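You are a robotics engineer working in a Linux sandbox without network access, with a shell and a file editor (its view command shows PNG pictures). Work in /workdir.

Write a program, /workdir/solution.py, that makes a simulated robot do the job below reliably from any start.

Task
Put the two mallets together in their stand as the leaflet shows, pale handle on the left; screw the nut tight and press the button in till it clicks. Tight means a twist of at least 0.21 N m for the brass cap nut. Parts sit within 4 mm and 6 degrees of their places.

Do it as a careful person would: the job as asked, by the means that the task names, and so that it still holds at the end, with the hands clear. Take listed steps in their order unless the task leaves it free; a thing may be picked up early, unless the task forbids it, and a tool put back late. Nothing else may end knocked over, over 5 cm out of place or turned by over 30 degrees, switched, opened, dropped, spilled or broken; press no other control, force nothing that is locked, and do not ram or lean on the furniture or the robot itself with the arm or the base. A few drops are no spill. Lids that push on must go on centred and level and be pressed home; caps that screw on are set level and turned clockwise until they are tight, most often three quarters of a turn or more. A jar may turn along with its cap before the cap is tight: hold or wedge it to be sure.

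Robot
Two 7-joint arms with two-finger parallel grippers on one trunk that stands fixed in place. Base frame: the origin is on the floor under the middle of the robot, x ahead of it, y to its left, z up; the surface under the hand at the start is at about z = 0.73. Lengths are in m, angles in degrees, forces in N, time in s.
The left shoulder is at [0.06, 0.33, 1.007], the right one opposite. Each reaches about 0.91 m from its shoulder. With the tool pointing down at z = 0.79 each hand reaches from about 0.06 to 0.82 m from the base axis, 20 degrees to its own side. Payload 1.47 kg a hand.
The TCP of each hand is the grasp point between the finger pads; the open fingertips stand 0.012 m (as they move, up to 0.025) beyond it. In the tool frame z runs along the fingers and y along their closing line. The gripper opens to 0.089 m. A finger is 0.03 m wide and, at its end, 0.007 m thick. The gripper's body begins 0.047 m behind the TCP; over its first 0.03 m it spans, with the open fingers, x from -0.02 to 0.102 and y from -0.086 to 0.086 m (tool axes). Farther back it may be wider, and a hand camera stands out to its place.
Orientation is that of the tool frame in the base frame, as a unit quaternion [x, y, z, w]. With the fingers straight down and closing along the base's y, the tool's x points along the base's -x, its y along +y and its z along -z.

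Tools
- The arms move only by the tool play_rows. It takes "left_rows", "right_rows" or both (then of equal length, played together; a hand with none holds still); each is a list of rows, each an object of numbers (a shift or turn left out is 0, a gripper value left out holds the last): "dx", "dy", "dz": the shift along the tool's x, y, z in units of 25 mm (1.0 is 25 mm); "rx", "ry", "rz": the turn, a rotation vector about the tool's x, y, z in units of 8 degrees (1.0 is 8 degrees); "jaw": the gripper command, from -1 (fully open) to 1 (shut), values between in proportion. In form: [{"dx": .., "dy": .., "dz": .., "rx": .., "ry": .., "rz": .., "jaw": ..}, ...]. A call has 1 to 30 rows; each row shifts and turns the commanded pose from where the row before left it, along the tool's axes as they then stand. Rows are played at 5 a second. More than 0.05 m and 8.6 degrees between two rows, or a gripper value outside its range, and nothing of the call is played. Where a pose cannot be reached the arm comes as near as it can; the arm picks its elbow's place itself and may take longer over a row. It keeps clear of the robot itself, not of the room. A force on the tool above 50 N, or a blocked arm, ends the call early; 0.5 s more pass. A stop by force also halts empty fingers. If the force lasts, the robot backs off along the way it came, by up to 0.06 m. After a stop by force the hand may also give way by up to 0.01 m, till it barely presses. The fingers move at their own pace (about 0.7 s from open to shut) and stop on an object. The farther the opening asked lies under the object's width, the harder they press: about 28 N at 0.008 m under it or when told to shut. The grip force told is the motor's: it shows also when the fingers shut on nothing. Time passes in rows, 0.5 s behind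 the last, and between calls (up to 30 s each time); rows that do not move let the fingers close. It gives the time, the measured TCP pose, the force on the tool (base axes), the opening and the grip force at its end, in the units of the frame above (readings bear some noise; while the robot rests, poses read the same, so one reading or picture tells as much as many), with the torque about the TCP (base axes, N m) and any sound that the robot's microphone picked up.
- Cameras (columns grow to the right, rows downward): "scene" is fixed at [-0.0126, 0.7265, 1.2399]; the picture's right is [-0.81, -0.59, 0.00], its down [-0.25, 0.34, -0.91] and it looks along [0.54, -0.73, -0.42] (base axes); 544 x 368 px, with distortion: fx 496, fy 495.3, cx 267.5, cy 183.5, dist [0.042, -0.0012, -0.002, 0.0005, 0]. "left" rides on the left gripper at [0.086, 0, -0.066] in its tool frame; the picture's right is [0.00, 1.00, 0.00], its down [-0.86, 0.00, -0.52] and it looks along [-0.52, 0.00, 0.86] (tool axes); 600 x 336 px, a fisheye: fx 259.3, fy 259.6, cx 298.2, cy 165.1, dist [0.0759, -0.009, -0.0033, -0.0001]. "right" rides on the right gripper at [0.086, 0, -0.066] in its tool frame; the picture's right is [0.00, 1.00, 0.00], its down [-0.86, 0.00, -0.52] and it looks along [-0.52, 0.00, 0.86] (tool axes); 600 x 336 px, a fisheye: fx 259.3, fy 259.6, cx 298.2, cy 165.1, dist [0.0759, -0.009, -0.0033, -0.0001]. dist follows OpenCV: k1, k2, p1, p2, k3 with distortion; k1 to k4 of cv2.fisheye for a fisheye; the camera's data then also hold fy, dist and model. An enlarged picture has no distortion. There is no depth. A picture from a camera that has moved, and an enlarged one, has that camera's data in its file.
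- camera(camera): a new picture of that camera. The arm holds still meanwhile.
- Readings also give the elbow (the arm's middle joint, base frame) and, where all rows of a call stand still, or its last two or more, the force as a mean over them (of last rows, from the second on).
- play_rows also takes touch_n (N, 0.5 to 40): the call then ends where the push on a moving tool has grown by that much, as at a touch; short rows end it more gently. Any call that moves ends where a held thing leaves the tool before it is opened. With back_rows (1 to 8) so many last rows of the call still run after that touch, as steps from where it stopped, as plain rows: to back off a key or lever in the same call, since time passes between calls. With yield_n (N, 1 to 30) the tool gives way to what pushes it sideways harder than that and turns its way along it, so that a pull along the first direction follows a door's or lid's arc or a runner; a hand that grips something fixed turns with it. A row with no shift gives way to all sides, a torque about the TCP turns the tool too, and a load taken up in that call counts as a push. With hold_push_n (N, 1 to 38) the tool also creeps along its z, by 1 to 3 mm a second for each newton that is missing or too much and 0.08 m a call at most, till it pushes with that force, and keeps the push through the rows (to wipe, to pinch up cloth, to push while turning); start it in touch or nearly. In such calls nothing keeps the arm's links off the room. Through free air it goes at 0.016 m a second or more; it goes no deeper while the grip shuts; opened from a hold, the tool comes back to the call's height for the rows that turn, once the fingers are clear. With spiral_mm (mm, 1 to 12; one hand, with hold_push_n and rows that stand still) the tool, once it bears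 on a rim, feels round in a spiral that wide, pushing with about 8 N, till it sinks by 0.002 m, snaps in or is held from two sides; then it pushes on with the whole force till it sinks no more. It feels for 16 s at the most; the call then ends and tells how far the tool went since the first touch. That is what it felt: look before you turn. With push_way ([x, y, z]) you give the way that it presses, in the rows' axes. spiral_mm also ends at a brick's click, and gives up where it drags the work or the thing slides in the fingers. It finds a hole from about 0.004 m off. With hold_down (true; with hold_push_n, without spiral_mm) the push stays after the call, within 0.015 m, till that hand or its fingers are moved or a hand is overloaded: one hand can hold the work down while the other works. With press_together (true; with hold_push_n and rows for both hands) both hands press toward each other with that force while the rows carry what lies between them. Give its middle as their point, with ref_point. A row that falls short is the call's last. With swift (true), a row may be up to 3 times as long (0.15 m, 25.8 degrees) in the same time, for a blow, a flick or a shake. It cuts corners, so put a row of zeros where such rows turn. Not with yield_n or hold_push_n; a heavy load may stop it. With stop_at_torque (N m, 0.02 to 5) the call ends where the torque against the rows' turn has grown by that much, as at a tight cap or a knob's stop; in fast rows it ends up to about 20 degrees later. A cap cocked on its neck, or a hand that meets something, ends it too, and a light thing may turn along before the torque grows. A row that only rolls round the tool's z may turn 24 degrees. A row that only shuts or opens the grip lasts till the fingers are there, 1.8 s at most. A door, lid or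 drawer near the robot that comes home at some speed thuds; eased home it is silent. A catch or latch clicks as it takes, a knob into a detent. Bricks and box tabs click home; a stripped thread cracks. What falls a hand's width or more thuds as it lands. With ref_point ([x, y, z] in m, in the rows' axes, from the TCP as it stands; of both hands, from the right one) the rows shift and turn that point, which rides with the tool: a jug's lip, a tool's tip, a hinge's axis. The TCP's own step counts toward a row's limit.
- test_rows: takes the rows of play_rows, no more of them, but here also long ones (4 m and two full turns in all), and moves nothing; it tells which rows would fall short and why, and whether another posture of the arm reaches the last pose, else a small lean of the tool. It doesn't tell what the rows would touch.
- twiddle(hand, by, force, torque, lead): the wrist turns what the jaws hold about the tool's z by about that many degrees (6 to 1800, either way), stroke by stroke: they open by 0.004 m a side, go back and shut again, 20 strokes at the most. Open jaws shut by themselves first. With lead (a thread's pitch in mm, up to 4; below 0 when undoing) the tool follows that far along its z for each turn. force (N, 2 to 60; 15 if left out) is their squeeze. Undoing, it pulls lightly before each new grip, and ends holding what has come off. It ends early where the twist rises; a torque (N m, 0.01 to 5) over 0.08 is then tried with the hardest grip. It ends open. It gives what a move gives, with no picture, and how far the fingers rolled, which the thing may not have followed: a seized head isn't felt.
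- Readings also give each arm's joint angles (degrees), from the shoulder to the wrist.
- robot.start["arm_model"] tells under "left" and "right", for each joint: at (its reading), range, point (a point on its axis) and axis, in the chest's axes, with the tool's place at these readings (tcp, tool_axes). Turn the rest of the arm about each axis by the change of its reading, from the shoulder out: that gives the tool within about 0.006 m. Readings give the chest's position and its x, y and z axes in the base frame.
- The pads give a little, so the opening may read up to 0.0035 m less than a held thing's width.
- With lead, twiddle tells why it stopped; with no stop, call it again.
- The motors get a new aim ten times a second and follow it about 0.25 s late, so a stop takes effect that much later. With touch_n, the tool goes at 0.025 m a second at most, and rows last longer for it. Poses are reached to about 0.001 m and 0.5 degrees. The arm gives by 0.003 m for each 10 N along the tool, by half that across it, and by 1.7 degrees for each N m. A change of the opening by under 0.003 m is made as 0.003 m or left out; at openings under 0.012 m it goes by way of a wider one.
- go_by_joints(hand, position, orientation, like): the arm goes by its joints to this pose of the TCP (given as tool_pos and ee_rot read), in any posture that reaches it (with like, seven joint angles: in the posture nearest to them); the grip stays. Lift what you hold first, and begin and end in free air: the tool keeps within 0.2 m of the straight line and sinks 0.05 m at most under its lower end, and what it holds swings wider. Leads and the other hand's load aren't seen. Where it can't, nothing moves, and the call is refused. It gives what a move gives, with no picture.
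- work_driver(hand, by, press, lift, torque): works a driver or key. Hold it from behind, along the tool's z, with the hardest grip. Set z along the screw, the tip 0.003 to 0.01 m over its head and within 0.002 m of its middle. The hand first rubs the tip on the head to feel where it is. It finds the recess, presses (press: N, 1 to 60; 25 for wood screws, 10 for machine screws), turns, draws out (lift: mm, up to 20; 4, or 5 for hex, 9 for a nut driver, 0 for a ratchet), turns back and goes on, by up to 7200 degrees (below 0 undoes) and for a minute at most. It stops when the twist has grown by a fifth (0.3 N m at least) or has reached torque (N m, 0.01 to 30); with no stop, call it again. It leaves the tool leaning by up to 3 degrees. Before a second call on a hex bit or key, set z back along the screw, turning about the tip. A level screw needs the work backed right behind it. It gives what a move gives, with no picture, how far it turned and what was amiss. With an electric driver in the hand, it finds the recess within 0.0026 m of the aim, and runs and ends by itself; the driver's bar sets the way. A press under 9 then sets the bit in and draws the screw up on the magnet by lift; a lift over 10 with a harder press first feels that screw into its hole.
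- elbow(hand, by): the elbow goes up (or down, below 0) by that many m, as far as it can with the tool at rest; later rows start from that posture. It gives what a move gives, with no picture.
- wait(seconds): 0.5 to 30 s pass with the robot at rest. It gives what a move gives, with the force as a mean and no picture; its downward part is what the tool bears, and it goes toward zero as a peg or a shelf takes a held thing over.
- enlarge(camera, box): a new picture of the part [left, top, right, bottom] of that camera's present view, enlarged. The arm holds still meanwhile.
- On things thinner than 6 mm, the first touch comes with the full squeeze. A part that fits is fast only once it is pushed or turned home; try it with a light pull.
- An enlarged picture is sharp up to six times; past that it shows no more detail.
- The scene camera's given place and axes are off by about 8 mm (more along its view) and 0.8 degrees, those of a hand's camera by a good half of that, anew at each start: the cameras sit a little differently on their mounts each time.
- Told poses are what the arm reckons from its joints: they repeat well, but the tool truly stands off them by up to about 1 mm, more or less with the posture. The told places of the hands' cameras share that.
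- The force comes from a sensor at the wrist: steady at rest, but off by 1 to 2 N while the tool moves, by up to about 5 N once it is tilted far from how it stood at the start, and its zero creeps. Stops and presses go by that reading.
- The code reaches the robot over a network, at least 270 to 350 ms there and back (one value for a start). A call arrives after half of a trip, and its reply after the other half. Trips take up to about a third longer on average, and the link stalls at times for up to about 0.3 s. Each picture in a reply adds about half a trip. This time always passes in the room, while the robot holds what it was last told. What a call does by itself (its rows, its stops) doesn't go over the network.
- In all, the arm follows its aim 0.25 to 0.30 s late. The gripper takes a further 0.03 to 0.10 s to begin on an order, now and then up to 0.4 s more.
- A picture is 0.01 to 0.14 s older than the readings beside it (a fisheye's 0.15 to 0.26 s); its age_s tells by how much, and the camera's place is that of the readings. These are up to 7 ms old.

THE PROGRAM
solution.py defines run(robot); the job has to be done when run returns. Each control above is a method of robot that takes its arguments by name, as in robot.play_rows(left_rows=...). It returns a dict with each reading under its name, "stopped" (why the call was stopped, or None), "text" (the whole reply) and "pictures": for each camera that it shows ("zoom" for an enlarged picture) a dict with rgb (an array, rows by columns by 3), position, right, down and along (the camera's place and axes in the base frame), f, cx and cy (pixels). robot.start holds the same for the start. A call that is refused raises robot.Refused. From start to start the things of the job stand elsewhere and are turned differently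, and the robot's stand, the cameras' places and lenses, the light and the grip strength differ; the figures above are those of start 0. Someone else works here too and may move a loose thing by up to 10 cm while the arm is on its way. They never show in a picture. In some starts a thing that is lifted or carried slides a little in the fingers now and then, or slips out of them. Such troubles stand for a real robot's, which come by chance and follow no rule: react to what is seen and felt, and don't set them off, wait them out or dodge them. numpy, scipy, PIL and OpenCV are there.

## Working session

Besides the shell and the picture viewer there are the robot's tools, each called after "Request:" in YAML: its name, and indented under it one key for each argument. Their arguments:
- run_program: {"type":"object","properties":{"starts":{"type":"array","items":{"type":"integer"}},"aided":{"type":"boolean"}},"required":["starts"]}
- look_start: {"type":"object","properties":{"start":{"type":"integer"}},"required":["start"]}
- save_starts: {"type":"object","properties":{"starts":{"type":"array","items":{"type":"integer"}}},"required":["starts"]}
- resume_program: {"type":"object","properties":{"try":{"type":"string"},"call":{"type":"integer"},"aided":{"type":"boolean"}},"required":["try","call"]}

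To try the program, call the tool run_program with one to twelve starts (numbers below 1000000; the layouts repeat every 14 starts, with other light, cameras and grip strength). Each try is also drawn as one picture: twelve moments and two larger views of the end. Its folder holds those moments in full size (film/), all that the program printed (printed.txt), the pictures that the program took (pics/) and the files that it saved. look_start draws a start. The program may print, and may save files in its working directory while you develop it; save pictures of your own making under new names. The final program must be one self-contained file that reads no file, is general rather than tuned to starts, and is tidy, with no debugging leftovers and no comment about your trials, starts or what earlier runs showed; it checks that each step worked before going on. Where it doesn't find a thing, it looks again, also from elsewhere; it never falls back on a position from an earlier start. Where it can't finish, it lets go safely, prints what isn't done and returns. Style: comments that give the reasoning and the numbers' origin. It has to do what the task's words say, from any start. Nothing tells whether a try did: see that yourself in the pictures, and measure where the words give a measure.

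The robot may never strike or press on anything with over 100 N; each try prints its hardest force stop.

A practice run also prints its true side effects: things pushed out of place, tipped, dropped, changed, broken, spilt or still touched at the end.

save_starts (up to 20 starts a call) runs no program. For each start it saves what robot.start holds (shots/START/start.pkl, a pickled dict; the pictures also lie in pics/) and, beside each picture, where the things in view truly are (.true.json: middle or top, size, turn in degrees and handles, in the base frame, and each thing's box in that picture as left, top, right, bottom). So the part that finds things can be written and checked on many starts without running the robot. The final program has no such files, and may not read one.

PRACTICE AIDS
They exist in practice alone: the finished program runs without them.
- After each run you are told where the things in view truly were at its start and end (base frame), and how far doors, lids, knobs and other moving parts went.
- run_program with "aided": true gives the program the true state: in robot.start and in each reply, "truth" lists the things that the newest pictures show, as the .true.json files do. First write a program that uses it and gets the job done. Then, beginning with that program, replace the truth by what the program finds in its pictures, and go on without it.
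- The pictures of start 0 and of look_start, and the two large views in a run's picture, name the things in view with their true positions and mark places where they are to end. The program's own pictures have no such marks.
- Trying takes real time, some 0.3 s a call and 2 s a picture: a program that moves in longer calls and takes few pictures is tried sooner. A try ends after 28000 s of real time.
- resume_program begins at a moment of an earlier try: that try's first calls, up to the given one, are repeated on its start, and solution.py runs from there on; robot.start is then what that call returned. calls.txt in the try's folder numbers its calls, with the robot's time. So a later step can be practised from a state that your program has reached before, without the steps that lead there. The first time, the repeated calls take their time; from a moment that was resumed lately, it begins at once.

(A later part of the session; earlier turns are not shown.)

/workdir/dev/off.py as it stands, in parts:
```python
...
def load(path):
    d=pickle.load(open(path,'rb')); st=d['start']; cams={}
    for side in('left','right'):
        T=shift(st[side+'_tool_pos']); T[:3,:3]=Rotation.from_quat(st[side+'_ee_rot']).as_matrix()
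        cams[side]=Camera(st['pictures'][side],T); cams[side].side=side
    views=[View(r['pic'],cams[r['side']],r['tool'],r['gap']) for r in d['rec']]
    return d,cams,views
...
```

```bash
cd /workdir/dev; cat p50_bench.py p60_plan.py
```

```text
# ---------------------------------------------------------------------------
# The things on the bench: finding them, and keeping clear of them
# ---------------------------------------------------------------------------
SURE = 0.9              # the least mark that is taken for the thing itself: say, half its colour and 40 % of its edges


def resting(shape, lie, floor=0.0):
    """The pose of a shape turned by `lie`, with its middle over the origin, on a floor that high over the table."""
    T = lie @ shift(-shape.middle)
    return shift((TABLE + floor - apply(T, shape.hull)[:, 2].min()) * Z) @ T


class Thing:
    """It looks the same after a turn by `period` about its z (0: after any), and is searched for by the shape
    `token`. The hand keeps `berth` off it, and likes to keep more. `pose` is None while its place is not known."""

    def __init__(self, name, shape, period=0, berth=1.5 * MM, token=None):
        self.name, self.shape, self.period, self.berth = name, shape, period, berth
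        self.token, self.pose = token or shape, None

    @property
    def middle(self):
        return apply(self.pose, self.shape.middle)

    def points(self):
        return apply(self.pose, self.shape.hull)

    def distance(self, points):
        return self.shape.distance(apply(inv(self.pose), points))

    def turns_matter(self, pose):
        return bool(self.period) or abs(pose[2, 2]) < 0.95


class Part(Thing):
    """A part of a mallet. It is gripped between the two heights `zone`, where it is `width` wide (mm).
    `tilts` are the tilts of its axis at which it can lie at rest, the usual one first. `topples` are pairs of
    a tilt at which it can be let go and the one that it then falls to, by its centre of mass."""

    def __init__(self, name, shape, zone, width, tilts, topples=(), period=0):
        super().__init__(name, shape, period)
        self.width, self.lies = width * MM, [turn(Y, tilt) for tilt in tilts]
        self.topples = [(turn(Y, a), turn(Y, b)) for a, b in topples]
        # A hold is a frame with y along the closing line, the half sizes (x, z) of what the pads can bear on,
        # and whether it is a slanted one: round a lying cylinder, for places at the edge of the arms' reach.
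        middle, half, slants = shift(np.mean(zone) * MM * Z), np.ptp(zone) / 2 * MM, (-30, -15, 15, 30)
        if period:
            # The cross head can also lie with its bore level, and is then taken by its bored faces.
            self.lies.append(turn(X, 90))
            self.holds = [(middle @ turn(X, roll), (half, half), False) for roll in (0, -90)]
            self.holds += [(middle @ shift(41 * MM * X) @ turn(X, roll + slant), (8 * MM, 0), True)
                           for roll in (0, -90) for slant in slants]
        else:
            self.holds = [(middle @ turn(Z, slant), (0, half), bool(slant)) for slant in (0, *slants)]


class Bench:
    # What the cameras search: the part of the table that the arms can reach.
    MIDDLE, HALF = np.array([0.64, 0.0, TABLE]), np.array([0.27, 0.58])
    CELL = 8 * MM

    def __init__(self):
        self.stand, self.block = Thing("stand", STAND, 180), Thing("fittings block", BLOCK, 180)
        # The leaflet is found by its lowest 50 mm, which look alike from anywhere; it is light, so keep well off.
        self.leaflet = Thing("leaflet", LEAFLET, 360, 6 * MM, LEAFLET_FOOT)
        self.pale = Part("pale handle", PALE_HANDLE, (132, 164), 22, [90])
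        self.brown = Part("brown handle", BROWN_HANDLE, (132, 164), 22, [90])
        self.cradles = {handle: Thing("cradle", CRADLE) for handle in (self.pale, self.brown)}
        self.ferrules = [Part(f"{which} ferrule", FERRULE, (1, 13), 32, [0, 90], [(45, 0)]) for which in ("first", "second")]
        self.head = Part("dark head", DARK_HEAD, (38, 62), 55, [0, 86, 180])
        self.nut = Part("cap nut", NUT, (0.5, 10.5), 30, [0, 90, 180], [(45, 0), (105, 90)])
        self.cross = Part("cross head", CROSS_HEAD, (6, 40), 46, [0, 90], period=180)
        self.button = Part("button", BUTTON, (13, 22), 27.8, [0, 55, 90, 180], [(105, 90)])
        self.parts = [self.pale, self.brown, *self.ferrules, self.head, self.nut, self.cross, self.button]
        self.things = [self.stand, self.leaflet, self.block, *self.cradles.values(), *self.parts]
        # Until the table has been seen, anything up to 0.12 m high may be on it, and the leaflet at its back.
        cells = grid(self.MIDDLE, self.HALF, self.CELL)
        self.set_clutter(np.where(cells[..., 0] > 0.7, 0.27, 0.12))
        self.bare = np.zeros(cells.shape[:2], bool)
        self.let_downs = []     # (part, place) wherever a closer look did not show the part

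    def known(self, but=()):
        return [t for t in self.things if t.pose is not None and t not in but]

    def holder(self, points):
        """The stand or the block, if the body with these points rests on it."""
        under = np.r_[points[:, :2].mean(0), points[:, 2].min() - 3 * MM]
        return next((t for t in (self.stand, self.block) if t.pose is not None and t.distance(under) < 0), None)

    # --- room
    def set_clutter(self, heights):
        """Keep the distance to the nearest unnamed thing for each cell of the space over the table."""
        taken = np.pad(heights[..., None] > np.arange(48) * self.CELL, ((10, 10), (10, 10), (0, 0)))
        self.clutter = (ndimage.distance_transform_edt(~taken) - 0.5) * self.CELL if taken.any() else np.ones(taken.shape)
        self.corner = self.MIDDLE - np.r_[(np.array(taken.shape[:2]) - 1) / 2 * self.CELL, 0]

    def to_clutter(self, points):
        cell = np.clip(np.round((points - self.corner) / self.CELL).astype(int), 0, np.array(self.clutter.shape) - 1)
        return self.clutter[tuple(np.moveaxis(cell, -1, 0))]

    def room(self, points, radii, ignore=()):
        """For each set of balls: below 0 if one comes too near to something, else up to 1 for ample room."""
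        radii = np.broadcast_to(radii, points.shape[:2])
        # Fingertips are meant to come within 2 mm of the table; from all else 12 mm beyond its berth is ample.
        shares = [(points[..., 2] - radii - TABLE).min(1) / (0.5 * MM) - 1, (self.to_clutter(points) - radii).min(1) / (12 * MM)]
        # Until the stand is found, take the wall and the shelf to be as near as they can be.
        at_stand = points - (self.MIDDLE - 0.07 * X + 0.17 * Y if self.stand.pose is None else self.stand.pose[:3, 3])
        shares += [(box.distance(apply(box.back, at_stand)) - radii).min(1) / (30 * MM) for box in WALL_AND_SHELF]
        for thing in self.known(ignore):
            gap = np.sqrt(((points - thing.middle) ** 2).sum(2)) - thing.shape.radius - radii
            near = gap < thing.berth + 12 * MM
            gap[near] = thing.distance(points[near]) - radii[near]
            shares.append((gap.min(1) - thing.berth) / (12 * MM))
        worst = np.min(shares, 0)
        return np.where(worst < 0, worst, np.sqrt(np.clip(shares, 0, 1).prod(0)))

    def map_clutter(self, views):
        """Space is empty where a camera sees the table through it. What is left over, named things apart,
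        is clutter; that covers whatever else lies about."""
        cells = grid(self.MIDDLE, self.HALF, self.CELL)
        levels = cells[:, :, None] + np.arange(34)[:, None] * self.CELL * Z
        empty, other = np.zeros(levels.shape[:3], bool), np.zeros(cells.shape[:2], bool)
        for view in views:
            unnamed = view.free.copy()
            for thing in self.known():
                view.paint_out(unnamed, thing.points())
            pixels = view.project(levels)
            empty |= view.sample(view.made_of("table") * view.free, pixels) > 0.5
            other |= view.sample(unnamed, pixels[:, :, 0]) > 0.99
        # Specks of the floor can have the table's hue; the table is the one large patch.
        patches = ndimage.label(ndimage.binary_opening(empty[..., 0], np.ones((3, 3))))[0]
        self.bare = empty[..., 0] & ndimage.binary_fill_holes(patches == 1 + np.bincount(patches.ravel(), minlength=2)[1:].argmax())
        top = cv2.fillConvexPoly(np.zeros(other.shape, np.uint8), cv2.convexHull(np.argwhere(self.bare)[:, ::-1]), 1)
        foot = ndimage.binary_opening(other & ~self.bare & ndimage.binary_erosion(top, iterations=2), np.ones((2, 2)))
        self.set_clutter(foot * np.cumprod(~empty, 2).sum(2) * self.CELL)

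    # --- finding
    def can_be_at(self, thing, pose):
        """A thing is not inside another one, and a raised one has its holder under it."""
        points = apply(pose, np.vstack([thing.shape.hull, thing.shape.middle]))
        if thing not in self.cradles and points[:, 2].min() > TABLE + 4 * MM and not self.holder(points):
            return False
        # The handles lie sunk into the cradle.
        return all(t.distance(points).min() > -4 * MM for t in self.known([thing, *self.cradles.values()]))

    def examine(self, thing, views, pose, half=15 * MM):
        """Match the thing near `pose`, by colour and then by edges. Returns its mark and its pose."""
        turning = thing.turns_matter(pose)
        score, pose = search(views, thing.token, pose, half, np.arange(-9, 10, 3) if turning else [0])[0]

        def move(v):
            return about(apply(pose, thing.token.middle), nudge(v))

        reach = 2 + thing.shape.radius / MM / 30
        v, support = fit(views, [Placed(thing.shape, pose)], move, (reach, reach, 0.1, 0.05, 0.05, 2 if turning else 0.01),
                         reach * MM, self.known([thing, *self.cradles.values()]))
        return mark(score, support[0]), move(v) @ pose

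    def candidates(self, thing, views, rest, turns=None, over=None):
        """Marked poses of the thing, lying as in `rest`, on the table or `over` a holder."""
        middle, half = (self.MIDDLE, self.HALF) if over is None else (over.middle, np.ptp(over.points(), axis=0)[:2] / 2)
        if turns is None:
            turns = np.arange(0, max(thing.period or 360 * thing.turns_matter(rest), 1), 12)
        leads = [pose for score, pose in search(views, thing.token, shift(middle * [1, 1, 0]) @ rest, half, turns, 8)
                 if score > 0.15 and all(t.distance(apply(pose, thing.token.middle)) > 0 for t in self.known([thing]))][:3]
        if not thing.period and thing.turns_matter(rest):
            # Coarsely, a lying part looks much the same either way round.
            leads += [yawed(pose, thing.shape.middle, 180) for pose in leads]
        return [self.examine(thing, views, pose) for pose in leads]

    def adopt(self, found):
        """Give places to things from (mark, pose, thing), the best matches first, so look-alikes sort themselves out."""
        def rank(score, pose, thing):
            return 0.3 * sum(t is thing and norm(apply(pose, t.shape.middle) - p) < 20 * MM for t, p in self.let_downs) - score

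        for score, pose, thing in sorted(found, key=lambda f: rank(*f)):
            if score > SURE and thing.pose is None and self.can_be_at(thing, pose):
                thing.pose = pose
                if thing in self.cradles and thing.points()[:, 2].min() > TABLE + CRADLE_RISE / 2:
                    self.cradles[thing].pose = pose

    def find(self, thing, views, turns=None):
        """Look for a thing that stands on the table."""
        thing.pose = None
        self.adopt([(*f, thing) for f in self.candidates(thing, views, shift(TABLE * Z), turns)])

    def find_parts(self, parts, views, fallen):
        """Look afresh for the block and these parts; for the `fallen` ones in every lie."""
        earlier = {part: part.pose for part in parts if part.pose is not None}
        for part in parts:
            part.pose = None
        self.find(self.block, views)
        found = [(*self.examine(part, views, pose), part) for part, pose in earlier.items()]
        for part in parts:
            floors = [(0, None), (BLOCK_TOP, self.block), (HOLE_FLOOR, self.stand)] + [(STAND_TOP, self.stand)] * (part in fallen)
            if part in self.cradles:
                floors = [(0, None), (CRADLE_RISE, None)]
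            for lie, (floor, over) in itertools.product(part.lies if part in fallen else part.lies[:1], floors):
                if over is None or over.pose is not None:
                    found += [(*f, part) for f in self.candidates(part, views, resting(part.shape, lie, floor), over=over)]
        self.adopt(found)

    @staticmethod
    def sighting(view, pose):
        """The stand's pose as this view alone shows it, or None. Its edges are matched from `pose` and from where
        its colour lies, and from several distances, which the colour does not tell."""
        middle, away = apply(pose, STAND.middle), unit(apply(pose, STAND.middle) - view.eye)
        coloured = (search([view], STAND, pose, 25 * MM, [0])[0][1] - pose)[:3, 3] / MM
        v, support = max((fit([view], [Placed(STAND, pose)], lambda v: about(middle, nudge(v)), (8, 8, 8, 0.3, 0.3, 2), 3 * MM,
                              start=np.r_[off + far * away, 0, 0, 0]) for off in (0, coloured) for far in (0, -8, 8)),
                         key=lambda f: f[1][0])
        # A true match has about 0.8 of the edges in place, a false one 0.5 at the most.
        return about(middle, nudge(v)) @ pose if support[0] > 0.6 else None

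    def calibrate(self, camera, views):
        """Find the camera's true place on its mount from views of the stand. Returns the stand's pose."""
        stand, marks, seen = self.stand.pose, STAND.hull[::40], {}

        def misfit(v):
            eyes = [view.told @ nudge(v[:6]) @ shift(off * MM) for view, off in zip(seen, v[12:].reshape(-1, 3))]
            pixels = [view.lens.project(apply(inv(eye) @ stand @ nudge(v[6:12]), marks)) - seen[view] for view, eye in zip(seen, eyes)]
            # The mount is off by about 5 mm and 0.5 degrees, the stand stands level on the table,
            # and each told pose is off by some 0.4 mm.
            return np.r_[np.ravel(pixels), v / np.r_[[5] * 3, [0.5] * 3, 10, 10, 0.7, 0.05, 0.05, 3, [0.4] * 3 * len(seen)]]

        # Each view that matches makes the next guess better, so one that does not gets a second turn.
        v = np.zeros(12)
        for view in views * 2:
            view.take_mount()
            if view not in seen and (pose := self.sighting(view, stand @ nudge(v[6:12]))) is not None:
                seen[view] = view.project(apply(pose, marks))
                v = least_squares(misfit, np.r_[v, 0, 0, 0]).x
                camera.mount = nudge(v[:6])
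        if len(seen) < 3:
            raise Setback("the stand's edges do not match the pictures")
        return stand @ nudge(v[6:12])


def learn_table_hue(view):
    """The commonest hue over the work area is the table's."""
    pixels = view.project(grid(Bench.MIDDLE, Bench.HALF, 4 * MM)).reshape(-1, 2)
    hues = view.sample(view.hue(), pixels)[view.sample(view.free, pixels) > 0.99]
    # It is also the least red thing there, so climb to the peak from that side.
    hue = np.median(hues[hues[:, 0] < np.percentile(hues[:, 0], 25)], 0)
    for _ in range(5):
        hue = hues[np.linalg.norm(hues - hue, axis=1) < 0.05].mean(0)
    view.camera.table_hue = hue


def overlook(arm, point, height=0.43):
    """A wide picture straight down on a point of the table, or as straight as the arm manages."""
    options = list(itertools.product((0, 10, 20, 30, 40), (height, height - 0.05), (-20, 0, 20)))
    arm.go_to_one_of([arm.viewpoint(point, distance, arm.bearing(point), tilt, roll) for tilt, distance, roll in options],
                     np.array([tilt / 10 + (height - distance) * 10 + abs(roll) / 50 for tilt, distance, roll in options]))
    view = arm.photo()
    if arm.camera.table_hue is None:
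        learn_table_hue(view)
    return view


def circle_stand(arm, bench):
    """Pictures of the stand with the camera rolled and leaning various ways: only so do its errors show."""
    point, views = bench.stand.middle, []
    options = list(itertools.product((0.27, 0.32, 0.37), range(-75, 76, 25), range(0, 51, 10), (-30, -15, 0, 15, 30)))
    # The wrist has room for a half turn toward the arm's own side only.
    for side, tilt, roll in ((-50, 30, 0), (0, 10, 90), (50, 35, 170)):
        side, roll = side * arm.outward, roll * arm.outward
        arm.go_to_one_of(
            [arm.viewpoint(point, d, arm.bearing(point) + s, t, roll + r + s) for d, s, t, r in options],
            np.array([(d - 0.27) * 15 + abs(s - side) / 30 + abs(t - tilt) / 15 + abs(r) / 25 for d, s, t, r in options]))
        views.append(arm.photo(bench.stand.points()))
    return views


# ---------------------------------------------------------------------------
# Choosing grasps. Costs are in one rough unit: 1 is a slight drawback, AWKWARD is worth a detour.
# ---------------------------------------------------------------------------
EVERY_YAW = np.arange(0, 360, 15)
CLEARANCE = 2 * MM      # of the fingertips over what a part stands on: twice the error of the told poses
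OPENING = 14 * MM       # beyond a part's width, on the way to it and from it
HOVER = 12 * MM         # of a part's foot over what it is to go on
AWKWARD = 5.5

Plan = namedtuple("Plan", "cost arm grasp way posture")


def tip_corners(gap):
    return np.array([(x, y, fingertip(gap)) for x in (-PAD, PAD) for y in (-gap / 2 - 7 * MM, gap / 2 + 7 * MM)])


def lift_over(tool, height):
    """How far the tool has to rise for its fingertips to be at that height."""
    return max(height - apply(tool, tip_corners(30 * MM))[:, 2].min(), 0)


def alike_yaws(part, pose):
    """The turns about the vertical after which the part looks the same."""
    return (0, 180) if part.period else (0,) if part.turns_matter(pose) else EVERY_YAW


class Seat:
    """A place for a part, with its `pose` there.

    The part meets its host `rise` above that, and is first held aside so that the `host`'s tip shows. The
    fingers stay above the part's height `floor`, and leave by way of the height `top`. Where it has to be
    `exact`, slanted holds are not good enough."""

    def __init__(self, part, pose, rise=0.0, host=None, floor=None, top=0.0, exact=False, coaxial=False):
        heights = apply(pose, part.shape.hull)[:, 2]
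        self.part, self.pose, self.rise, self.host, self.exact, self.coaxial = part, pose, rise, host, exact, coaxial
        self.floor, self.top = heights.min() if floor is None else pose[2, 3] + floor, max(heights.max(), top)
        self.goals = np.array([yawed(pose, part.shape.middle, yaw) for yaw in alike_yaws(part, pose)])

    def ways(self, grasp):
        """For each yaw the tool's poses: looking, over the seat, half way down, at the seat, and clear again."""
        tools = self.goals @ grasp
        ways = np.repeat(tools[:, None], 5, 1)
        ways[..., 2, 3] += np.r_[np.array([1, 1, 0.5, 0]) * (self.rise + HOVER), lift_over(tools[0], self.top + 5 * MM)]
        if self.host is not None:
            # What lies toward the camera's side of the load is not hidden by the fingers. Go back from there
            # until the load does not hide it either, with 8 mm to spare.
            ahead = unit((tools[:, :3, 0] + tools[:, :3, 2] * np.sign(tools[:, 2:3, 0])) * [1, 1, 0])
            asides = self.part.shape.hull[:, 0].max() + np.arange(22, 100, 10) * MM
            hidden = blocked(self.host + np.outer(asides - 19 * MM, ahead[0]), apply(ways[0, 0], EYE),
                             self.part.shape, ways[0, 0] @ inv(grasp), 0)
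            ways[:, 0, :3, 3] -= asides[hidden.argmin()] * ahead
        return ways


class Spot(Seat):
    """A place on the table, where a part let go as in `lie` comes to rest as in `rest`. It is planned 6 mm
    high: where the fingertips reach the table first, the part drops that little."""

    def __init__(self, part, place, lie, rest):
        super().__init__(part, place @ resting(part.shape, lie, 6 * MM))
        self.floor, self.rest = TABLE, place @ resting(part.shape, rest)


def grasps(part, start, floor, seat):
    """Grasps (cost, the tool in the part's frame) with which the part can be taken from `start`, where the
    fingers have to stay above the height `floor`, and be put at the seat."""
    ups = np.array([start[2, :3], seat.pose[2, :3]])
    floors = np.array([floor - start[2, 3], seat.floor - seat.pose[2, 3]]) + CLEARANCE
    tip, (skin, berths) = fingertip(part.width), hand_skin(round(part.width / MM) + 1)
    corners = np.vstack([tip_corners(part.width), tip_corners(part.width + OPENING)])
    # Where the middle of the hold may lie between the pads.
    spots = np.array([(x, 0, z) for x in np.arange(-14, 15) * MM for z in tip - np.arange(-2, 32) * MM])
    found = []
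    # The pads give enough to turn a nut with the tool a few degrees off its axis; each degree adds 4 mm of reach.
    pitches = (0, 2, 4, 6) if seat.coaxial else range(-60, 181, 15)
    for (frame, half, slanted), pitch, roll in itertools.product(part.holds, pitches, (0, 180)):
        R = (frame @ leaning(0, pitch) @ turn(Z, roll))[:3, :3]
        tilts, askew = np.array([angle(-R[:, 2], up) for up in ups]), np.abs(ups @ R[:, 1])
        if slanted:
            possible = not seat.exact and 0.1 < askew[0] and askew.max() < 0.55
        else:
            # Negative pitches would only repeat the others, turned by half a turn.
            possible = pitch >= 0 and askew.max() < 0.3
        if not possible or tilts[0] > 70 or tilts[1] > 92 or (seat.coaxial and tilts[1] > 12):
            continue
        # A grip is the better, the more of the hold lies well inside the pads, which are 36 mm long.
        bearing = grid(np.zeros(3), half, 2 * MM).reshape(-1, 3)[:, [0, 2, 1]] @ frame[:3, :3].T @ R
        x, _, z = np.moveaxis(spots[:, None] + bearing, -1, 0)
        hold = np.clip(np.min([PAD - np.abs(x), tip - z, z - tip + 36 * MM], 0) / (8 * MM), 0, 1).mean(1)
        origins = frame[:3, 3] - spots @ R.T
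        hold[(origins @ ups.T + (corners @ R.T @ ups.T).min(0) < floors).any(1)] = -1
        if seat.coaxial:
            hold[np.abs(spots[:, 0]) > 0.5 * MM] = -1
        # With the camera underneath, the pictures are taken at a grazing angle.
        cost = 2 * max(0, -(ups @ R[:, 0]).min()) + (tilts[0] / 50) ** 2 + 1.5 * slanted + 2 * askew[0]
        cost += seat.coaxial * pitch ** 2 / 4
        # Where room is short, a grip near one edge of the pads may still be possible.
        chosen = {}
        for side in (0, 1, -1):
            liking = hold - 2 * np.abs(spots[:, 0]) + 2 * spots[:, 2] + side * 30 * spots[:, 0]
            while hold[i := liking.argmax()] > 0.12 and liking[i] > -1 and i not in chosen:
                grasp = shift(origins[i])
                grasp[:3, :3] = R
                if min((apply(T @ grasp, skin)[:, 2] - berths).min() for T in (start, seat.pose)) < TABLE:
                    break
                if (part.shape.distance(apply(grasp, skin)) > 1.5 * berths - 0.5 * MM).all():
                    chosen[i] = (cost + 3 * (1 - hold[i]) + 0.8 * abs(side), grasp)
                else:
                    # The part would touch the hand itself: try 4 mm nearer the tips.
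                    liking[spots[:, 2] < spots[i, 2] + 4 * MM] = -2
        found += chosen.values()
    return sorted(found, key=lambda f: f[0])


def best_way(arm, ways, gap, extra=0.0, ignore=(), beside=None):
    """The way that suits the arm best and leaves the hand room: (cost, index, posture at its start)."""
    q, costs = arm.postures(ways, beside)
    costs = costs + extra
    alive = np.flatnonzero(np.isfinite(costs))
    if len(alive):
        room = arm.hand_room(ways[alive].reshape(-1, 4, 4), gap, ignore=ignore).reshape(len(alive), -1).min(1)
        costs[alive] = np.where(room < 0, np.inf, costs[alive] + 2 * (1 - room))
    return costs.min(), costs.argmin(), q[costs.argmin()]


def best_placing(arm, seat, grasp, extra=0.0, beside=None):
    """As best_way, for a seat; the load needs room too where it is held aside."""
    part, ways = seat.part, seat.ways(grasp)
    free = arm.bench.room(apply(ways[:, 0] @ inv(grasp), part.shape.hull), 0, [part]) >= 0
    return best_way(arm, ways, part.width + OPENING, np.where(free, extra, np.inf), [part], beside)


def takings(arms, start, seat):
    """Plans to take the seat's part from the pose `start`, with grasps that suit the seat, the best grasps first."""
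    bench, part = arms[0].bench, seat.part
    points = apply(start, part.shape.hull)
    holder = bench.holder(points)
    # The fingers' height over the block is seen to by grasps().
    ignore = [part, holder] if holder is bench.block else [part]
    for (cost, grasp), arm in itertools.product(grasps(part, start, points[:, 2].min() if holder else TABLE, seat), arms):
        # The fingers come straight down, from so high that the camera has the whole part in view.
        tools = np.array([yawed(start, part.shape.middle, yaw) @ grasp for yaw in alike_yaws(part, start)])
        ways = np.repeat(tools[:, None], 4, 1)
        ways[..., 2, 3] += np.array([1, 0.6, 0.3, 0]) * max(60 * MM, lift_over(tools[0], points[:, 2].max() + 25 * MM))
        taking, i, posture = best_way(arm, ways, part.width + OPENING, ignore=ignore)
        if np.isfinite(taking):
            yield Plan(cost + taking, arm, grasp, ways[i], posture)


def best_plan(plans, seat, enough=6):
    """The best of the first few plans that also get the part to the seat; one of infinite cost if none does."""
    whole = (plan._replace(cost=plan.cost + best_placing(plan.arm, seat, plan.grasp)[0]) for plan in plans)
    return min(itertools.islice((plan for plan in whole if np.isfinite(plan.cost)), enough),
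               key=lambda plan: plan.cost, default=Plan(np.inf, None, None, None, None))


def free_spots(bench, arms, part, count=4):
    """Bare places on the table, the roomiest and the handiest for both arms first."""
    cells = grid(bench.MIDDLE, bench.HALF, bench.CELL)
    room = np.min([bench.to_clutter(cells + 10 * MM * Z)] + [t.distance(cells + 10 * MM * Z) for t in bench.known([part])], 0)
    bare = ndimage.distance_transform_edt(np.pad(bench.bare, 1))[1:-1, 1:-1] * bench.CELL
    # A tool that points straight down reaches 0.7 m from the shoulder; near the stand or behind it, it is hemmed in.
    reach = np.max([np.linalg.norm((cells - arm.chain.points[0])[..., :2], axis=2) for arm in arms], 0)
    cost = (2 * np.maximum(part.shape.radius + 0.05 - np.minimum(room, bare), 0) + np.maximum(reach - 0.62, 0)
            + np.maximum(0.1 - bench.stand.distance(cells), 0) + 0.3 * (cells[..., 0] > bench.stand.middle[0]))
    cost[np.minimum(room, bare) < part.shape.radius + 12 * MM] = np.inf
    spots = []
    while len(spots) < count and np.isfinite(cost.min()):
        spots.append(cells[np.unravel_index(cost.argmin(), cost.shape)] * [1, 1, 0])
        cost[np.linalg.norm((cells - spots[-1])[..., :2], axis=2) < 0.05] = np.inf
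    return spots
```

```bash
cd /workdir/dev; cat d_log.py; cat off.py; cat t27.py; cat /workdir/lg.sh; cat /workdir/mk.sh
```

```text
# ---- development logging (not part of the final program)
import pickle, time, traceback, sys
np.set_printoptions(precision=4, suppress=True, linewidth=170)
LOG = open('log.txt', 'w'); REC = []; TRUTH = {}; CALLS = [0]; NOW = [0.0]
def L(*a):
    print(f'[{CALLS[0]} {NOW[0]:.0f}s cpu{time.process_time():.0f}]', *a, file=LOG, flush=True)
_print = print
class Proxy:
    def __init__(self, robot):
        self._r = robot; self.start = robot.start; self.Refused = robot.Refused
    def __getattr__(self, name):
        f = getattr(self._r, name)
        def call(**k):
            try:
                r = f(**k)
            except self.Refused as e:
                L('  REFUSED', name, str(e)[:300], {x: np.round(v, 3).tolist() for x, v in k.items() if x in ('position', 'orientation', 'like')}, [np.round(np.degrees(a.q)) for a in JOB[0].arms]); raise
            CALLS[0] += 1; NOW[0] = r.get('time_s', NOW[0])
            tl = r.get('truth', []) or []
            for t in tl:
                TRUTH[t['name']] = [u for u in tl if u['name'] == t['name']]
            side = k.get('hand') or k.get('camera') or ('left' if 'left_rows' in k else 'right')
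            a = {x: (len(v) if x.endswith('rows') else v) for x, v in k.items() if x not in ('position', 'orientation', 'like', 'hand', 'camera', 'push_way')}
            if side + '_tool_pos' in r:
                L('  ', name, side, a, np.array(r[side + '_tool_pos']), np.round(r[side + '_joint angles']) if name == 'go_by_joints' else '', 'F', r.get(side + '_wrist_force'), 'M', r.get(side + '_moment'), 'gap', r.get(side + '_finger_gap'), r.get(side + '_gripper_force'), (r.get('stopped') or '')[:110], r.get('heard') or '', r.get('fingers rolled') or '')
            else:
                L('  ', name, side, a)
            return r
        return call
_vi = View.__init__
def _init(self, picture, camera, tool, gap):
    _vi(self, picture, camera, tool, gap); self.n = len(REC)
    REC.append(dict(pic=picture, tool=tool, gap=gap, side=camera.side, mount=camera.mount, hue=camera.table_hue, call=CALLS[0], truth=dict(TRUTH),
                    poses={t.name: t.pose for t in JOB[0].bench.things} if JOB else None,
                    load={a.side: (a.load.name, a.load_pose) for a in JOB[0].arms if a.load} if JOB else None))
View.__init__ = _init
_ai = Arm.__init__
def _init2(self, robot, side, *a):
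    _ai(self, robot, side, *a); self.camera.side = side
Arm.__init__ = _init2
JOB = []; LASTVIEW = [None]
_photo = Arm.photo
def _ph(self, *a, **k):
    LASTVIEW[0] = _photo(self, *a, **k); return LASTVIEW[0]
Arm.photo = _ph
def overlay(tag, things):
    view = LASTVIEW[0]
    im = np.ascontiguousarray(np.asarray(REC[view.n]['pic']['rgb'])[..., ::-1].astype(np.uint8))
    for t in things:
        if t.pose is None: continue
        p, _ = t.shape.edges(apply(inv(t.pose), view.eye), 4 / view.scale(apply(t.pose, t.shape.middle))); P = apply(t.pose, p); P = P[view.sees(P, [o for o in things if o is not t and o.pose is not None])]
        for u in np.round(view.project(P)).astype(int):
            if 0 <= u[0] < im.shape[1] and 0 <= u[1] < im.shape[0]: im[u[1], u[0]] = (0, 255, 0)
    cv2.putText(im, f'{CALLS[0]} {tag}', (5, 20), 0, 0.6, (255, 255, 255), 2)
    cv2.imwrite(f'ov{CALLS[0]:04d}.png', im)
_fit = fit; FITS = []
def fit(*a, **k):
    r = _fit(*a, **k); FITS.append(r); return r
_mark = mark; MARK = [None]
def mark(c, e):
    MARK[0] = f'mark {_mark(c, e):.2f} (c{c:.2f} e{e:.2f})'; return _mark(c, e)
TN = {'pale handle': 'pale studded handle', 'brown handle': 'brown bored handle', 'dark head': 'dark tapered head', 'cross head': 'pale cross head', 'cap nut': 'brass cap nut', 'button': 'dark wooden button'}
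def tr(name, mid):
    c = [t for n, ts in TRUTH.items() for t in ts if 'centre' in t and (n == TN.get(name, name) or ('ferrule' in name and 'ferrule' in n))]
    if not c: return ''
    t = min(c, key=lambda t: norm(np.array(t['centre']) - mid))
    return f" truth-err {np.round((mid - np.array(t['centre'])) * 1000, 1)} tilt {t.get('tilt')}"
def desc(x):
    if isinstance(x, Step): return x.part.name
    if isinstance(x, Thing): return x.name
    if isinstance(x, Arm): return x.side
    if isinstance(x, Seat): return f'seat({x.part.name} {x.pose[:3, 3]})'
    if isinstance(x, Plan): return f'plan({x.cost:.2f} {x.arm and x.arm.side} tilt {x.way is not None and round(angle(x.way[-1][:3, 2], -Z))} at {x.grasp is not None and np.round(inv(x.grasp)[:3, 3] * 1000, 1)})'
    if isinstance(x, np.ndarray): return str(x[:3, 3]) if x.shape == (4, 4) else str(x.shape if x.size > 8 else x)
    if isinstance(x, (tuple, list)): return '(' + ', '.join(map(desc, x[:6])) + ')'
    if isinstance(x, float): return f'{x:.4f}'
    return str(x)[:40]
def dump():
    j = JOB[0]; b = j.bench; ix = lambda t: b.things.index(t)
    pickle.dump(dict(poses=[t.pose for t in b.things], clutter=b.clutter.astype(np.float16), corner=b.corner, bare=b.bare, readings=dict((k, v) for k, v in j.left.readings.items() if k.startswith(('left_', 'right_'))),
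                     load=[(a.load and ix(a.load), a.load_pose, a.origin, a.camera.mount, a.camera.table_hue) for a in j.arms], mounted=[ix(t) for t in j.mounted], done=[ix(t) for t in j.done],
                     leans=list(j.leans.values()), travel=TRAVEL[-1:], stocks=j.stocks), open(f'dbg{CALLS[0]:04d}.pkl', 'wb'))
TRAVEL = []; _route = Arm.route
def _rt(self, goal, shunned, count, spare):
    t = time.process_time(); TRAVEL.append((self.side, goal)); r = _route(self, goal, shunned, count, spare)
    if r is None or time.process_time() - t > 3: L('   ROUTE', self.side, np.round(np.degrees(self.q)), np.round(np.degrees(goal)), count, spare, r is not None and len(r), f'{time.process_time() - t:.1f}s')
    return r
Arm.route = _rt
def traced(cls, name):
    f = getattr(cls, name)
    def g(self, *a, **k):
        L('>', name, *map(desc, a)); FITS.clear()
        try:
            r = f(self, *a, **k)
        except Setback as e:
            if not hasattr(e, 'logged'): L('< SETBACK', name, e); e.logged = 1; dump()
            if name == 'measure_load': L('   fits', MARK[0], np.round(max(FITS, key=lambda f: f[1][0])[0], 1)); overlay('FAILED load', [Placed(a[0].load.shape, a[0].pose @ a[0].load_pose)])
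            raise
        if name == 'measure_load':
            v, s = max(FITS, key=lambda f: f[1][0]); P = a[0].pose @ a[0].load_pose
            L('   LOAD', a[0].load.name, MARK[0], np.round(v, 1), len(FITS), tr(a[0].load.name, apply(P, a[0].load.shape.middle))); overlay(f'load {s[0]:.2f}', [Placed(a[0].load.shape, P)])
        elif name == 'measure_stack':
            v, s = max(FITS[:9], key=lambda f: f[1].sum() + f[1][-1] - np.maximum(np.abs(f[0][:3]) - 4, 0).sum()); st = [x.part for x in self.stack(a[1])]
            L('   STACK', a[1].name, r, MARK[0], np.round(v, 1), np.round(s, 2), FITS[9:] and np.round(max(FITS[9:], key=lambda f: f[1][0])[0], 1), 'lean', np.round(np.degrees(a[1].pose[:2, 2]), 2), tr(st[-1].name, st[-1].middle) if st else ''); overlay(f'stack {np.round(s, 2)}', st + ([Placed(a[0].load.shape, a[0].pose @ a[0].load_pose)] if a[0].load else []))
        elif name in ('take_stock', 'survey'):
            for t in self.bench.things: L('   ', t.name, t.pose is not None and (t.middle, round(heading(t.pose[:3, 0])), round(angle(t.pose[:3, 2], Z)), tr(t.name, t.middle)))
        elif r is not None: L('<', name, desc(r))
        return r
    setattr(cls, name, g)
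for _n in dir(Job):
    if not _n.startswith('_') and _n not in ('straight', 'stack', 'on_axis', 'seat', 'check_hold', 'as_before', 'run', 'holds', 'to_do', 'is_home', 'mount', 'stop_steadying', 'let_go') and callable(getattr(Job, _n)) and not getattr(getattr(Job, _n), 'quiet', 0): traced(Job, _n)
_ex = Bench.examine
def _examine(self, thing, views, pose, *a):
    r = _ex(self, thing, views, pose, *a)
    if len(views) == 1 and isinstance(thing, Part):
        L('   EXAMINE', thing.name, MARK[0], 'moved', np.round((apply(r[1], thing.shape.middle) - apply(pose, thing.shape.middle)) * 1000, 1), tr(thing.name, apply(r[1], thing.shape.middle))); overlay(f'examine {r[0]:.2f}', [Placed(thing.shape, r[1])])
    return r
Bench.examine = _examine
_ad = Bench.adopt
def _adopt(self, found):
    _ad(self, found)
    L('   MARKS', [(t.name, float(round(m, 2)), t.pose is p) for m, p, t in sorted(found, key=lambda f: -f[0]) if m > 0.7])
Bench.adopt = _adopt
_ji = Job.__init__
def _jinit(self, robot):
    _ji(self, robot); JOB.append(self)
Job.__init__ = _jinit
_run = run
def run(robot):
    try:
        _run(Proxy(robot))
    except Exception:
        L(traceback.format_exc()); print(traceback.format_exc()[-600:])
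    finally:
        L('end'); print('calls', CALLS[0], 'time', NOW[0], 'cpu', round(time.process_time()))
        pickle.dump(dict(rec=REC, start=robot.start), open('rec.pkl', 'wb'))
# offline harness: rebuild the survey of a recorded run
import sys,glob,pickle,time; sys.path.insert(0,'/workdir'); sys.path.insert(0,'/workdir/dev')
import numpy as np
ns={}
exec(''.join(open(f).read() for f in sorted(glob.glob('/workdir/dev/p[0-9][0-9]_*.py'))),ns)
globals().update({k:v for k,v in ns.items() if not k.startswith('__')})
from lay import layout
from montage import montage
np.set_printoptions(precision=4, suppress=True, linewidth=170)
def load(path):
    d=pickle.load(open(path,'rb')); st=d['start']; cams={}
    for side in('left','right'):
        T=shift(st[side+'_tool_pos']); T[:3,:3]=Rotation.from_quat(st[side+'_ee_rot']).as_matrix()
        cams[side]=Camera(st['pictures'][side],T); cams[side].side=side
    views=[View(r['pic'],cams[r['side']],r['tool'],r['gap']) for r in d['rec']]
    return d,cams,views
def survey(L):
    d,cams,views=load(glob.glob(f'/workdir/runs/01[45]_start{L}/rec.pkl')[0]); b=Bench()
    learn_table_hue(views[0]); learn_table_hue(views[5])
    b.find(b.stand,views[:2],turns=np.arange(-30,31,6))
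    Ts=[b.calibrate(cams['left'],views[2:5]+views[1:2]),b.calibrate(cams['right'],views[7:10]+views[6:7])]
    for v in views: v.take_mount()
    b.stand.pose=blend(*Ts,.5)
    return d,cams,views,b
def cached(L):
    import os
    f=f'/workdir/dev/cache/{L}.pkl'
    if not os.path.exists(f):
        d,cams,views,b=survey(L); pickle.dump(({k:(c.mount,c.table_hue) for k,c in cams.items()},b.stand.pose),open(f,'wb')); return d,cams,views,b
    d,cams,views=load(glob.glob(f'/workdir/runs/01[45]_start{L}/rec.pkl')[0]); b=Bench(); m,b.stand.pose=pickle.load(open(f,'rb'))
    for k,c in cams.items(): c.mount,c.table_hue=m[k]
    for v in views: v.take_mount()
    return d,cams,views,b
NAMES={'pale studded handle':'pale','brown bored handle':'brown','dark tapered head':'head','pale cross head':'cross','brass cap nut':'nut','dark wooden button':'button','fittings block':'block'}
def draw(view,things,col=(0,255,0)):
    im=np.ascontiguousarray(view.smooth[...,::-1].astype(np.uint8))
    for t in things:
        if t.pose is None: continue
        p,_=t.shape.edges(apply(inv(t.pose),view.eye),2.5/view.scale(t.middle)); P=apply(t.pose,p); P=P[view.sees(P,[])]
        for u in np.round(view.project(P)).astype(int):
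            if 0<=u[0]<im.shape[1] and 0<=u[1]<im.shape[0]: im[u[1],u[0]]=col
    return im
def replay(run):
    """views of a logged run, with the mounts and hues that were in force"""
    d=pickle.load(open(f"/workdir/runs/{run}/rec.pkl",'rb')); st=d['start']; views=[]
    for r in d['rec']:
        side=r['side']; T=shift(st[side+'_tool_pos']); T[:3,:3]=Rotation.from_quat(st[side+'_ee_rot']).as_matrix()
        c=Camera(st['pictures'][side],T); c.side=side; c.mount=r['mount']; c.table_hue=r['hue'] if r['hue'] is not None else next(q['hue'] for q in d['rec'] if q['side']==side and q['hue'] is not None)
        v=View(r['pic'],c,r['tool'],r['gap']); v.rec=r; v.call=r['call']; views.append(v)
    return views
def bench_at(view):
    b=Bench()
    for t in b.things:
        if t.name!='cradle': t.pose=view.rec['poses'][t.name]
    return b
def stuffmap(v):
    cols=dict(table=(60,110,60),card=(200,200,200),black=(30,30,30),dark=(120,0,120),brown=(0,60,200),pale=(150,255,255),brass=(255,160,0))
    return np.clip(sum(v.made_of(k)[...,None]*np.array(c) for k,c in cols.items()),0,255).astype(np.uint8)
def job_at(run, call, mounted=None):
    V=[v for v in replay(run) if v.call<=call]; v=V[-1]; st=pickle.load(open(f"/workdir/runs/{run}/rec.pkl",'rb'))['start']
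    class R: start=st
    job=Job(R); b=job.bench
    for t in b.things:
        if t.name!='cradle': t.pose=v.rec['poses'][t.name]
    job.mounted={s.part for s in job.steps if s.part.pose is not None and norm((s.part.pose-job.straight(s.handle,s.home))[:3,3])<0.015}
    job.done=set(job.mounted)
    return job,b,V

def job_dbg(run, call):
    d=pickle.load(open(f'/workdir/runs/{run}/dbg{call:04d}.pkl','rb')); st=pickle.load(open(f'/workdir/runs/{run}/rec.pkl','rb'))['start']
    class R: start=st
    job=Job(R); b=job.bench; T=b.things
    for t,p in zip(T,d['poses']): t.pose=p
    b.clutter,b.corner,b.bare=d['clutter'].astype(float),d['corner'],d['bare']; job.left.readings.update(d['readings'])
    for a,(l,lp,o,m,h) in zip(job.arms,d['load']): a.load,a.load_pose,a.origin,a.camera.mount,a.camera.table_hue=l and T[l],lp,o,m,h
    job.mounted={T[i] for i in d['mounted']}; job.done={T[i] for i in d['done']}; job.leans=dict(zip(job.leans,d['leans'])); job.stocks=d['stocks']
    return job,b,d
def setq(a,q):
    T=a.chain.forward(q[None])[0][0]; a.readings[a.side+'_joint angles']=np.degrees(q); a.readings[a.side+'_tool_pos']=T[:3,3]; a.readings[a.side+'_ee_rot']=Rotation.from_matrix(T[:3,:3]).as_quat()
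from off import *
import re
st=pickle.load(open('/workdir/runs/024_start5/rec.pkl','rb'))['start']; C={s:Chain(st,s) for s in('left','right')}
def feats(side,a,b):
    q=np.radians(np.linspace(a,b,40)); T=C[side].forward(q)[0]; p=T[:,:3,3]
    d=p[-1]-p[0]; s=np.clip((p-p[0])@d/(d@d+1e-9),0,1); dev=np.linalg.norm(p-p[0]-s[:,None]*d,axis=1).max()
    same=np.linalg.norm(p-np.linspace(p[0],p[-1],40),axis=1).max()
    return dict(dev=dev,same=same,sink=min(p[0,2],p[-1,2])-p[:,2].min(),ease=C[side].ease(q).min(),big=np.abs(np.subtract(a,b)).max(),rot=norm(rotvec(inv(T[0])@T[-1])),far=norm(d))
ok=[];ref=[]
for f in sorted(glob.glob('/workdir/runs/02[4-9]*/log.txt')+glob.glob('/workdir/runs/03*/log.txt')):
    last={}
    for l in open(f):
        m=re.search(r'\]\s+go_by_joints (\w+) \{\} \[[^]]*\] \[([^]]*)\]',l)
        if m:
            q=np.array(m[2].split(),float)
            if last.get(m[1]) is not None and 'stopped' not in l: ok.append((m[1],last[m[1]],q,feats(m[1],last[m[1]],q)))
            last[m[1]]=q
        elif 'REFUSED' in l:
            g=np.array(eval(re.search(r"'like': (\[[^]]*\])",l)[1])); qs=[np.array(eval(x)) for x in re.findall(r'array\((\[[^]]*\])',l)]
            pos=np.array(eval(re.search(r"'position': (\[[^]]*\])",l)[1])); side=min(C,key=lambda s:norm(C[s].forward(np.radians([g]))[0][0,:3,3]-pos))
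            a=qs[side=='right']; ref.append((side,a,g,feats(side,a,g)))
        elif (m:=re.search(r'\]\s+(play_rows|twiddle) (\w+)',l)) and "_rows': 1}" not in l: last[m[2]]=None
for s,a,g,f in ref: print('REF',s[0],np.round(a).astype(int),np.round(g).astype(int),{k:round(float(v),3) for k,v in f.items()})
print(len(ok))
for k in ok[0][3]: print(k,np.round(np.percentile([o[3][k] for o in ok],[0,1,50,90,99,100]),3))
#!/bin/bash
# lg.sh run : the log without single calls
d=/workdir/runs/$1; grep -v "\]    \(go_by_joints\|enlarge\|play_rows\|wait\|MARKS\)" $d/log.txt | grep -v "False$\|> \(measure_\|present\|reach_for\|bring\|leave\|prepare\|lower\|take \|withdraw\|free_hands\|attempt\)\|< \(present\|reach_for\)\|\] *\(cradle\|stand\|leaflet\) " | sed 's/np.float64//g; s/array//g; s/ cpu[0-9]*//; s/functools.*//; s/truth-err/err/; s/  */ /g' | cut -c1-${2:-200}
#!/bin/bash
cd /workdir/dev; cat p[0-9][0-9]_*.py "$@" > ../solution.py; python3 -m py_compile ../solution.py
```

```bash
cd /workdir/dev; grep -h REFUSED ../runs/02[1-4]*/log.txt | sed 's/^\[[^]]*\] *//' | cut -c1-260 | sort | uniq -c | sort -rn | head -5; python3 t27.py | cut -c1-210; python3 - <<'E'
import pickle
st=pickle.load(open('/workdir/runs/024_start5/rec.pkl','rb'))['start']
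print(st['arm_model']['left']['range'], st['arm_model']['right']['range'])
E
```

```text
      2 REFUSED go_by_joints it found no way there; nothing moved {'position': [0.522, 0.02, 0.958], 'like': [57.374, 37.368, -0.046, 126.362, 59.31, -77.603, -14.008], 'orientation': [0.73, -0.0, 0.683, -0.0]} [array([ 56.,  14.,  -3., 145.,  62., -51.,  45.]), array
      1 REFUSED go_by_joints it found no way there; nothing moved {'position': [0.668, -0.012, 1.131], 'like': [21.001, 11.506, -1.353, 102.246, -82.719, -4.403, 62.814], 'orientation': [0.778, 0.303, 0.55, -0.029]} [array([ -5., -53.,  -2., 149.,   1.,  64.,  -6.]), 
      1 REFUSED go_by_joints it found no way there; nothing moved {'position': [0.662, 0.093, 0.94], 'like': [6.383, 48.446, 0.39, 112.017, -39.92, -74.606, 12.161], 'orientation': [0.653, -0.27, 0.654, 0.27]} [array([  1.,  28.,   1.,  86., -20.,  -9.,  -4.]), array(
      1 REFUSED go_by_joints it found no way there; nothing moved {'position': [0.55, 0.097, 0.94], 'like': [49.774, 36.326, -0.046, 129.986, 60.046, -75.663, -14.31], 'orientation': [0.749, 0.037, 0.658, -0.06]} [array([ 53.,  18.,  -3., 124.,   3., -19.,  35.]), arr
      1 REFUSED go_by_joints it found no way there; nothing moved {'position': [0.522, 0.02, 0.958], 'like': [57.374, 37.368, -0.046, 126.362, 59.31, -77.603, -14.008], 'orientation': [0.73, -0.0, 0.683, -0.0]} [array([ 64.,  32.,   0., 116.,  58., -52., -42.]), array
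REF l [  1  28   1  86 -20  -9  -4] [  6  48   0 112 -40 -75  12] {'dev': 0.047, 'same': 0.047, 'sink': 0.0, 'ease': 2.393, 'big': 65.606, 'rot': 45.207, 'far': 0.344}
REF l [  22   -9   28  137 -120   62  155] [ 57  37   0 126  59 -77 -14] {'dev': 0.261, 'same': 0.287, 'sink': 0.071, 'ease': 1.339, 'big': 179.498, 'rot': 17.577, 'far': 0.157}
REF l [ 40  18  10 131  13 -27  46] [ 57  37   0 126  59 -77 -14] {'dev': 0.03, 'same': 0.033, 'sink': 0.0, 'ease': 2.831, 'big': 60.047, 'rot': 65.103, 'far': 0.147}
REF l [  42   -3    5  134 -128   68  171] [ 57  37   0 126  59 -77 -14] {'dev': 0.257, 'same': 0.305, 'sink': 0.105, 'ease': 1.663, 'big': 187.498, 'rot': 31.576, 'far': 0.167}
REF r [ 29   1   2 144  30 -37  18] [ 50  28   0 142  45 -87  29] {'dev': 0.015, 'same': 0.018, 'sink': 0.0, 'ease': 2.904, 'big': 50.0, 'rot': 25.921, 'far': 0.109}
REF l [ 21  -2   5 148  24 -28  -4] [ 57  37   0 126  59 -78 -14] {'dev': 0.035, 'same': 0.036, 'sink': 0.0, 'ease': 2.069, 'big': 49.603, 'rot': 29.416, 'far': 0.158}
REF l [ 43  27   1 126  29 -27  -7] [ 57  37   0 126  59 -78 -14] {'dev': 0.015, 'same': 0.022, 'sink': 0.0, 'ease': 2.998, 'big': 50.603, 'rot': 42.709, 'far': 0.113}
REF l [  52   -8   -1  137 -122   66  153] [ 57  37   0 126  59 -78 -14] {'dev': 0.266, 'same': 0.298, 'sink': 0.087, 'ease': 1.462, 'big': 181.31, 'rot': 18.134, 'far': 0.164}
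REF l [  55   -8   -4  137 -121   66  153] [ 57  37   0 126  59 -78 -14] {'dev': 0.265, 'same': 0.297, 'sink': 0.087, 'ease': 1.473, 'big': 180.31, 'rot': 18.227, 'far': 0.161}
REF l [ 53  18  -3 124   3 -19  35] [ 50  36   0 130  60 -76 -14] {'dev': 0.044, 'same': 0.05, 'sink': 0.0, 'ease': 2.297, 'big': 57.046, 'rot': 60.34, 'far': 0.278}
REF l [ 55  22  -3 136  36 -49  46] [ 57  37   0 126  59 -78 -14] {'dev': 0.01, 'same': 0.011, 'sink': 0.0, 'ease': 4.349, 'big': 60.008, 'rot': 60.254, 'far': 0.06}
REF l [ 56  14  -3 145  62 -51  45] [ 57  37   0 126  59 -78 -14] {'dev': 0.009, 'same': 0.01, 'sink': 0.0, 'ease': 3.988, 'big': 59.008, 'rot': 68.274, 'far': 0.077}
REF l [ 56  14  -3 145  62 -51  45] [ 57  37   0 126  59 -78 -14] {'dev': 0.009, 'same': 0.01, 'sink': 0.0, 'ease': 3.988, 'big': 59.008, 'rot': 68.274, 'far': 0.077}
REF l [ 53  14   0 131  89 -58  -1] [ 57  37   0 126  59 -78 -14] {'dev': 0.013, 'same': 0.016, 'sink': 0.0, 'ease': 4.78, 'big': 29.69, 'rot': 49.955, 'far': 0.126}
REF l [ 53  18   2 124  59 -43   4] [ 57  37   0 126  59 -78 -14] {'dev': 0.011, 'same': 0.012, 'sink': 0.0, 'ease': 3.37, 'big': 34.603, 'rot': 42.405, 'far': 0.085}
REF l [ 40   2   5 138  51 -40 -15] [ 57  37   0 126  59 -78 -14] {'dev': 0.015, 'same': 0.016, 'sink': 0.0, 'ease': 3.037, 'big': 37.603, 'rot': 24.665, 'far': 0.124}
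REF l [ 27   0   6 136  42 -29 -22] [ 57  37   0 126  59 -78 -14] {'dev': 0.026, 'same': 0.026, 'sink': 0.0, 'ease': 2.007, 'big': 48.603, 'rot': 22.714, 'far': 0.177}
REF l [ 51  18   1 135  70 -39 -13] [ 57  37   0 126  59 -78 -14] {'dev': 0.014, 'same': 0.015, 'sink': 0.0, 'ease': 2.913, 'big': 38.603, 'rot': 37.505, 'far': 0.07}
REF l [ 64  32   0 116  58 -52 -42] [ 57  37   0 126  59 -78 -14] {'dev': 0.009, 'same': 0.01, 'sink': 0.001, 'ease': 4.253, 'big': 27.992, 'rot': 29.252, 'far': 0.144}
REF l [ 30 -14   2 146  23 -20 -12] [ 57  37   0 126  59 -78 -14] {'dev': 0.041, 'same': 0.041, 'sink': 0.0, 'ease': 1.724, 'big': 57.603, 'rot': 29.775, 'far': 0.165}
REF l [  54   -8   -2  138 -122   66  153] [ 57  37   0 126  59 -78 -14] {'dev': 0.27, 'same': 0.297, 'sink': 0.092, 'ease': 1.463, 'big': 181.31, 'rot': 17.174, 'far': 0.155}
REF l [ 30  -4   2 147  45 -28 -11] [ 57  37   0 126  59 -78 -14] {'dev': 0.028, 'same': 0.029, 'sink': 0.0, 'ease': 1.912, 'big': 49.603, 'rot': 31.945, 'far': 0.162}
551
dev [0.    0.    0.017 0.052 0.176 0.44 ]
same [0.    0.001 0.02  0.055 0.212 0.498]
sink [0.    0.    0.    0.    0.027 0.168]
ease [0.211 1.034 5.249 6.917 7.678 8.02 ]
big [  2.   8.  42.  68. 154. 172.]
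rot [  1.505   3.085  25.549  59.777  98.041 153.074]
far [0.009 0.034 0.2   0.357 0.466 0.502]
[[-175.0, 175.0], [-116.0, 118.0], [-175.0, 175.0], [-3.0, 181.0], [-175.0, 175.0], [-95.0, 178.0], [-175.0, 175.0]] [[-175.0, 175.0], [-116.0, 118.0], [-175.0, 175.0], [-3.0, 181.0], [-175.0, 175.0], [-95.0, 178.0], [-175.0, 175.0]]
```

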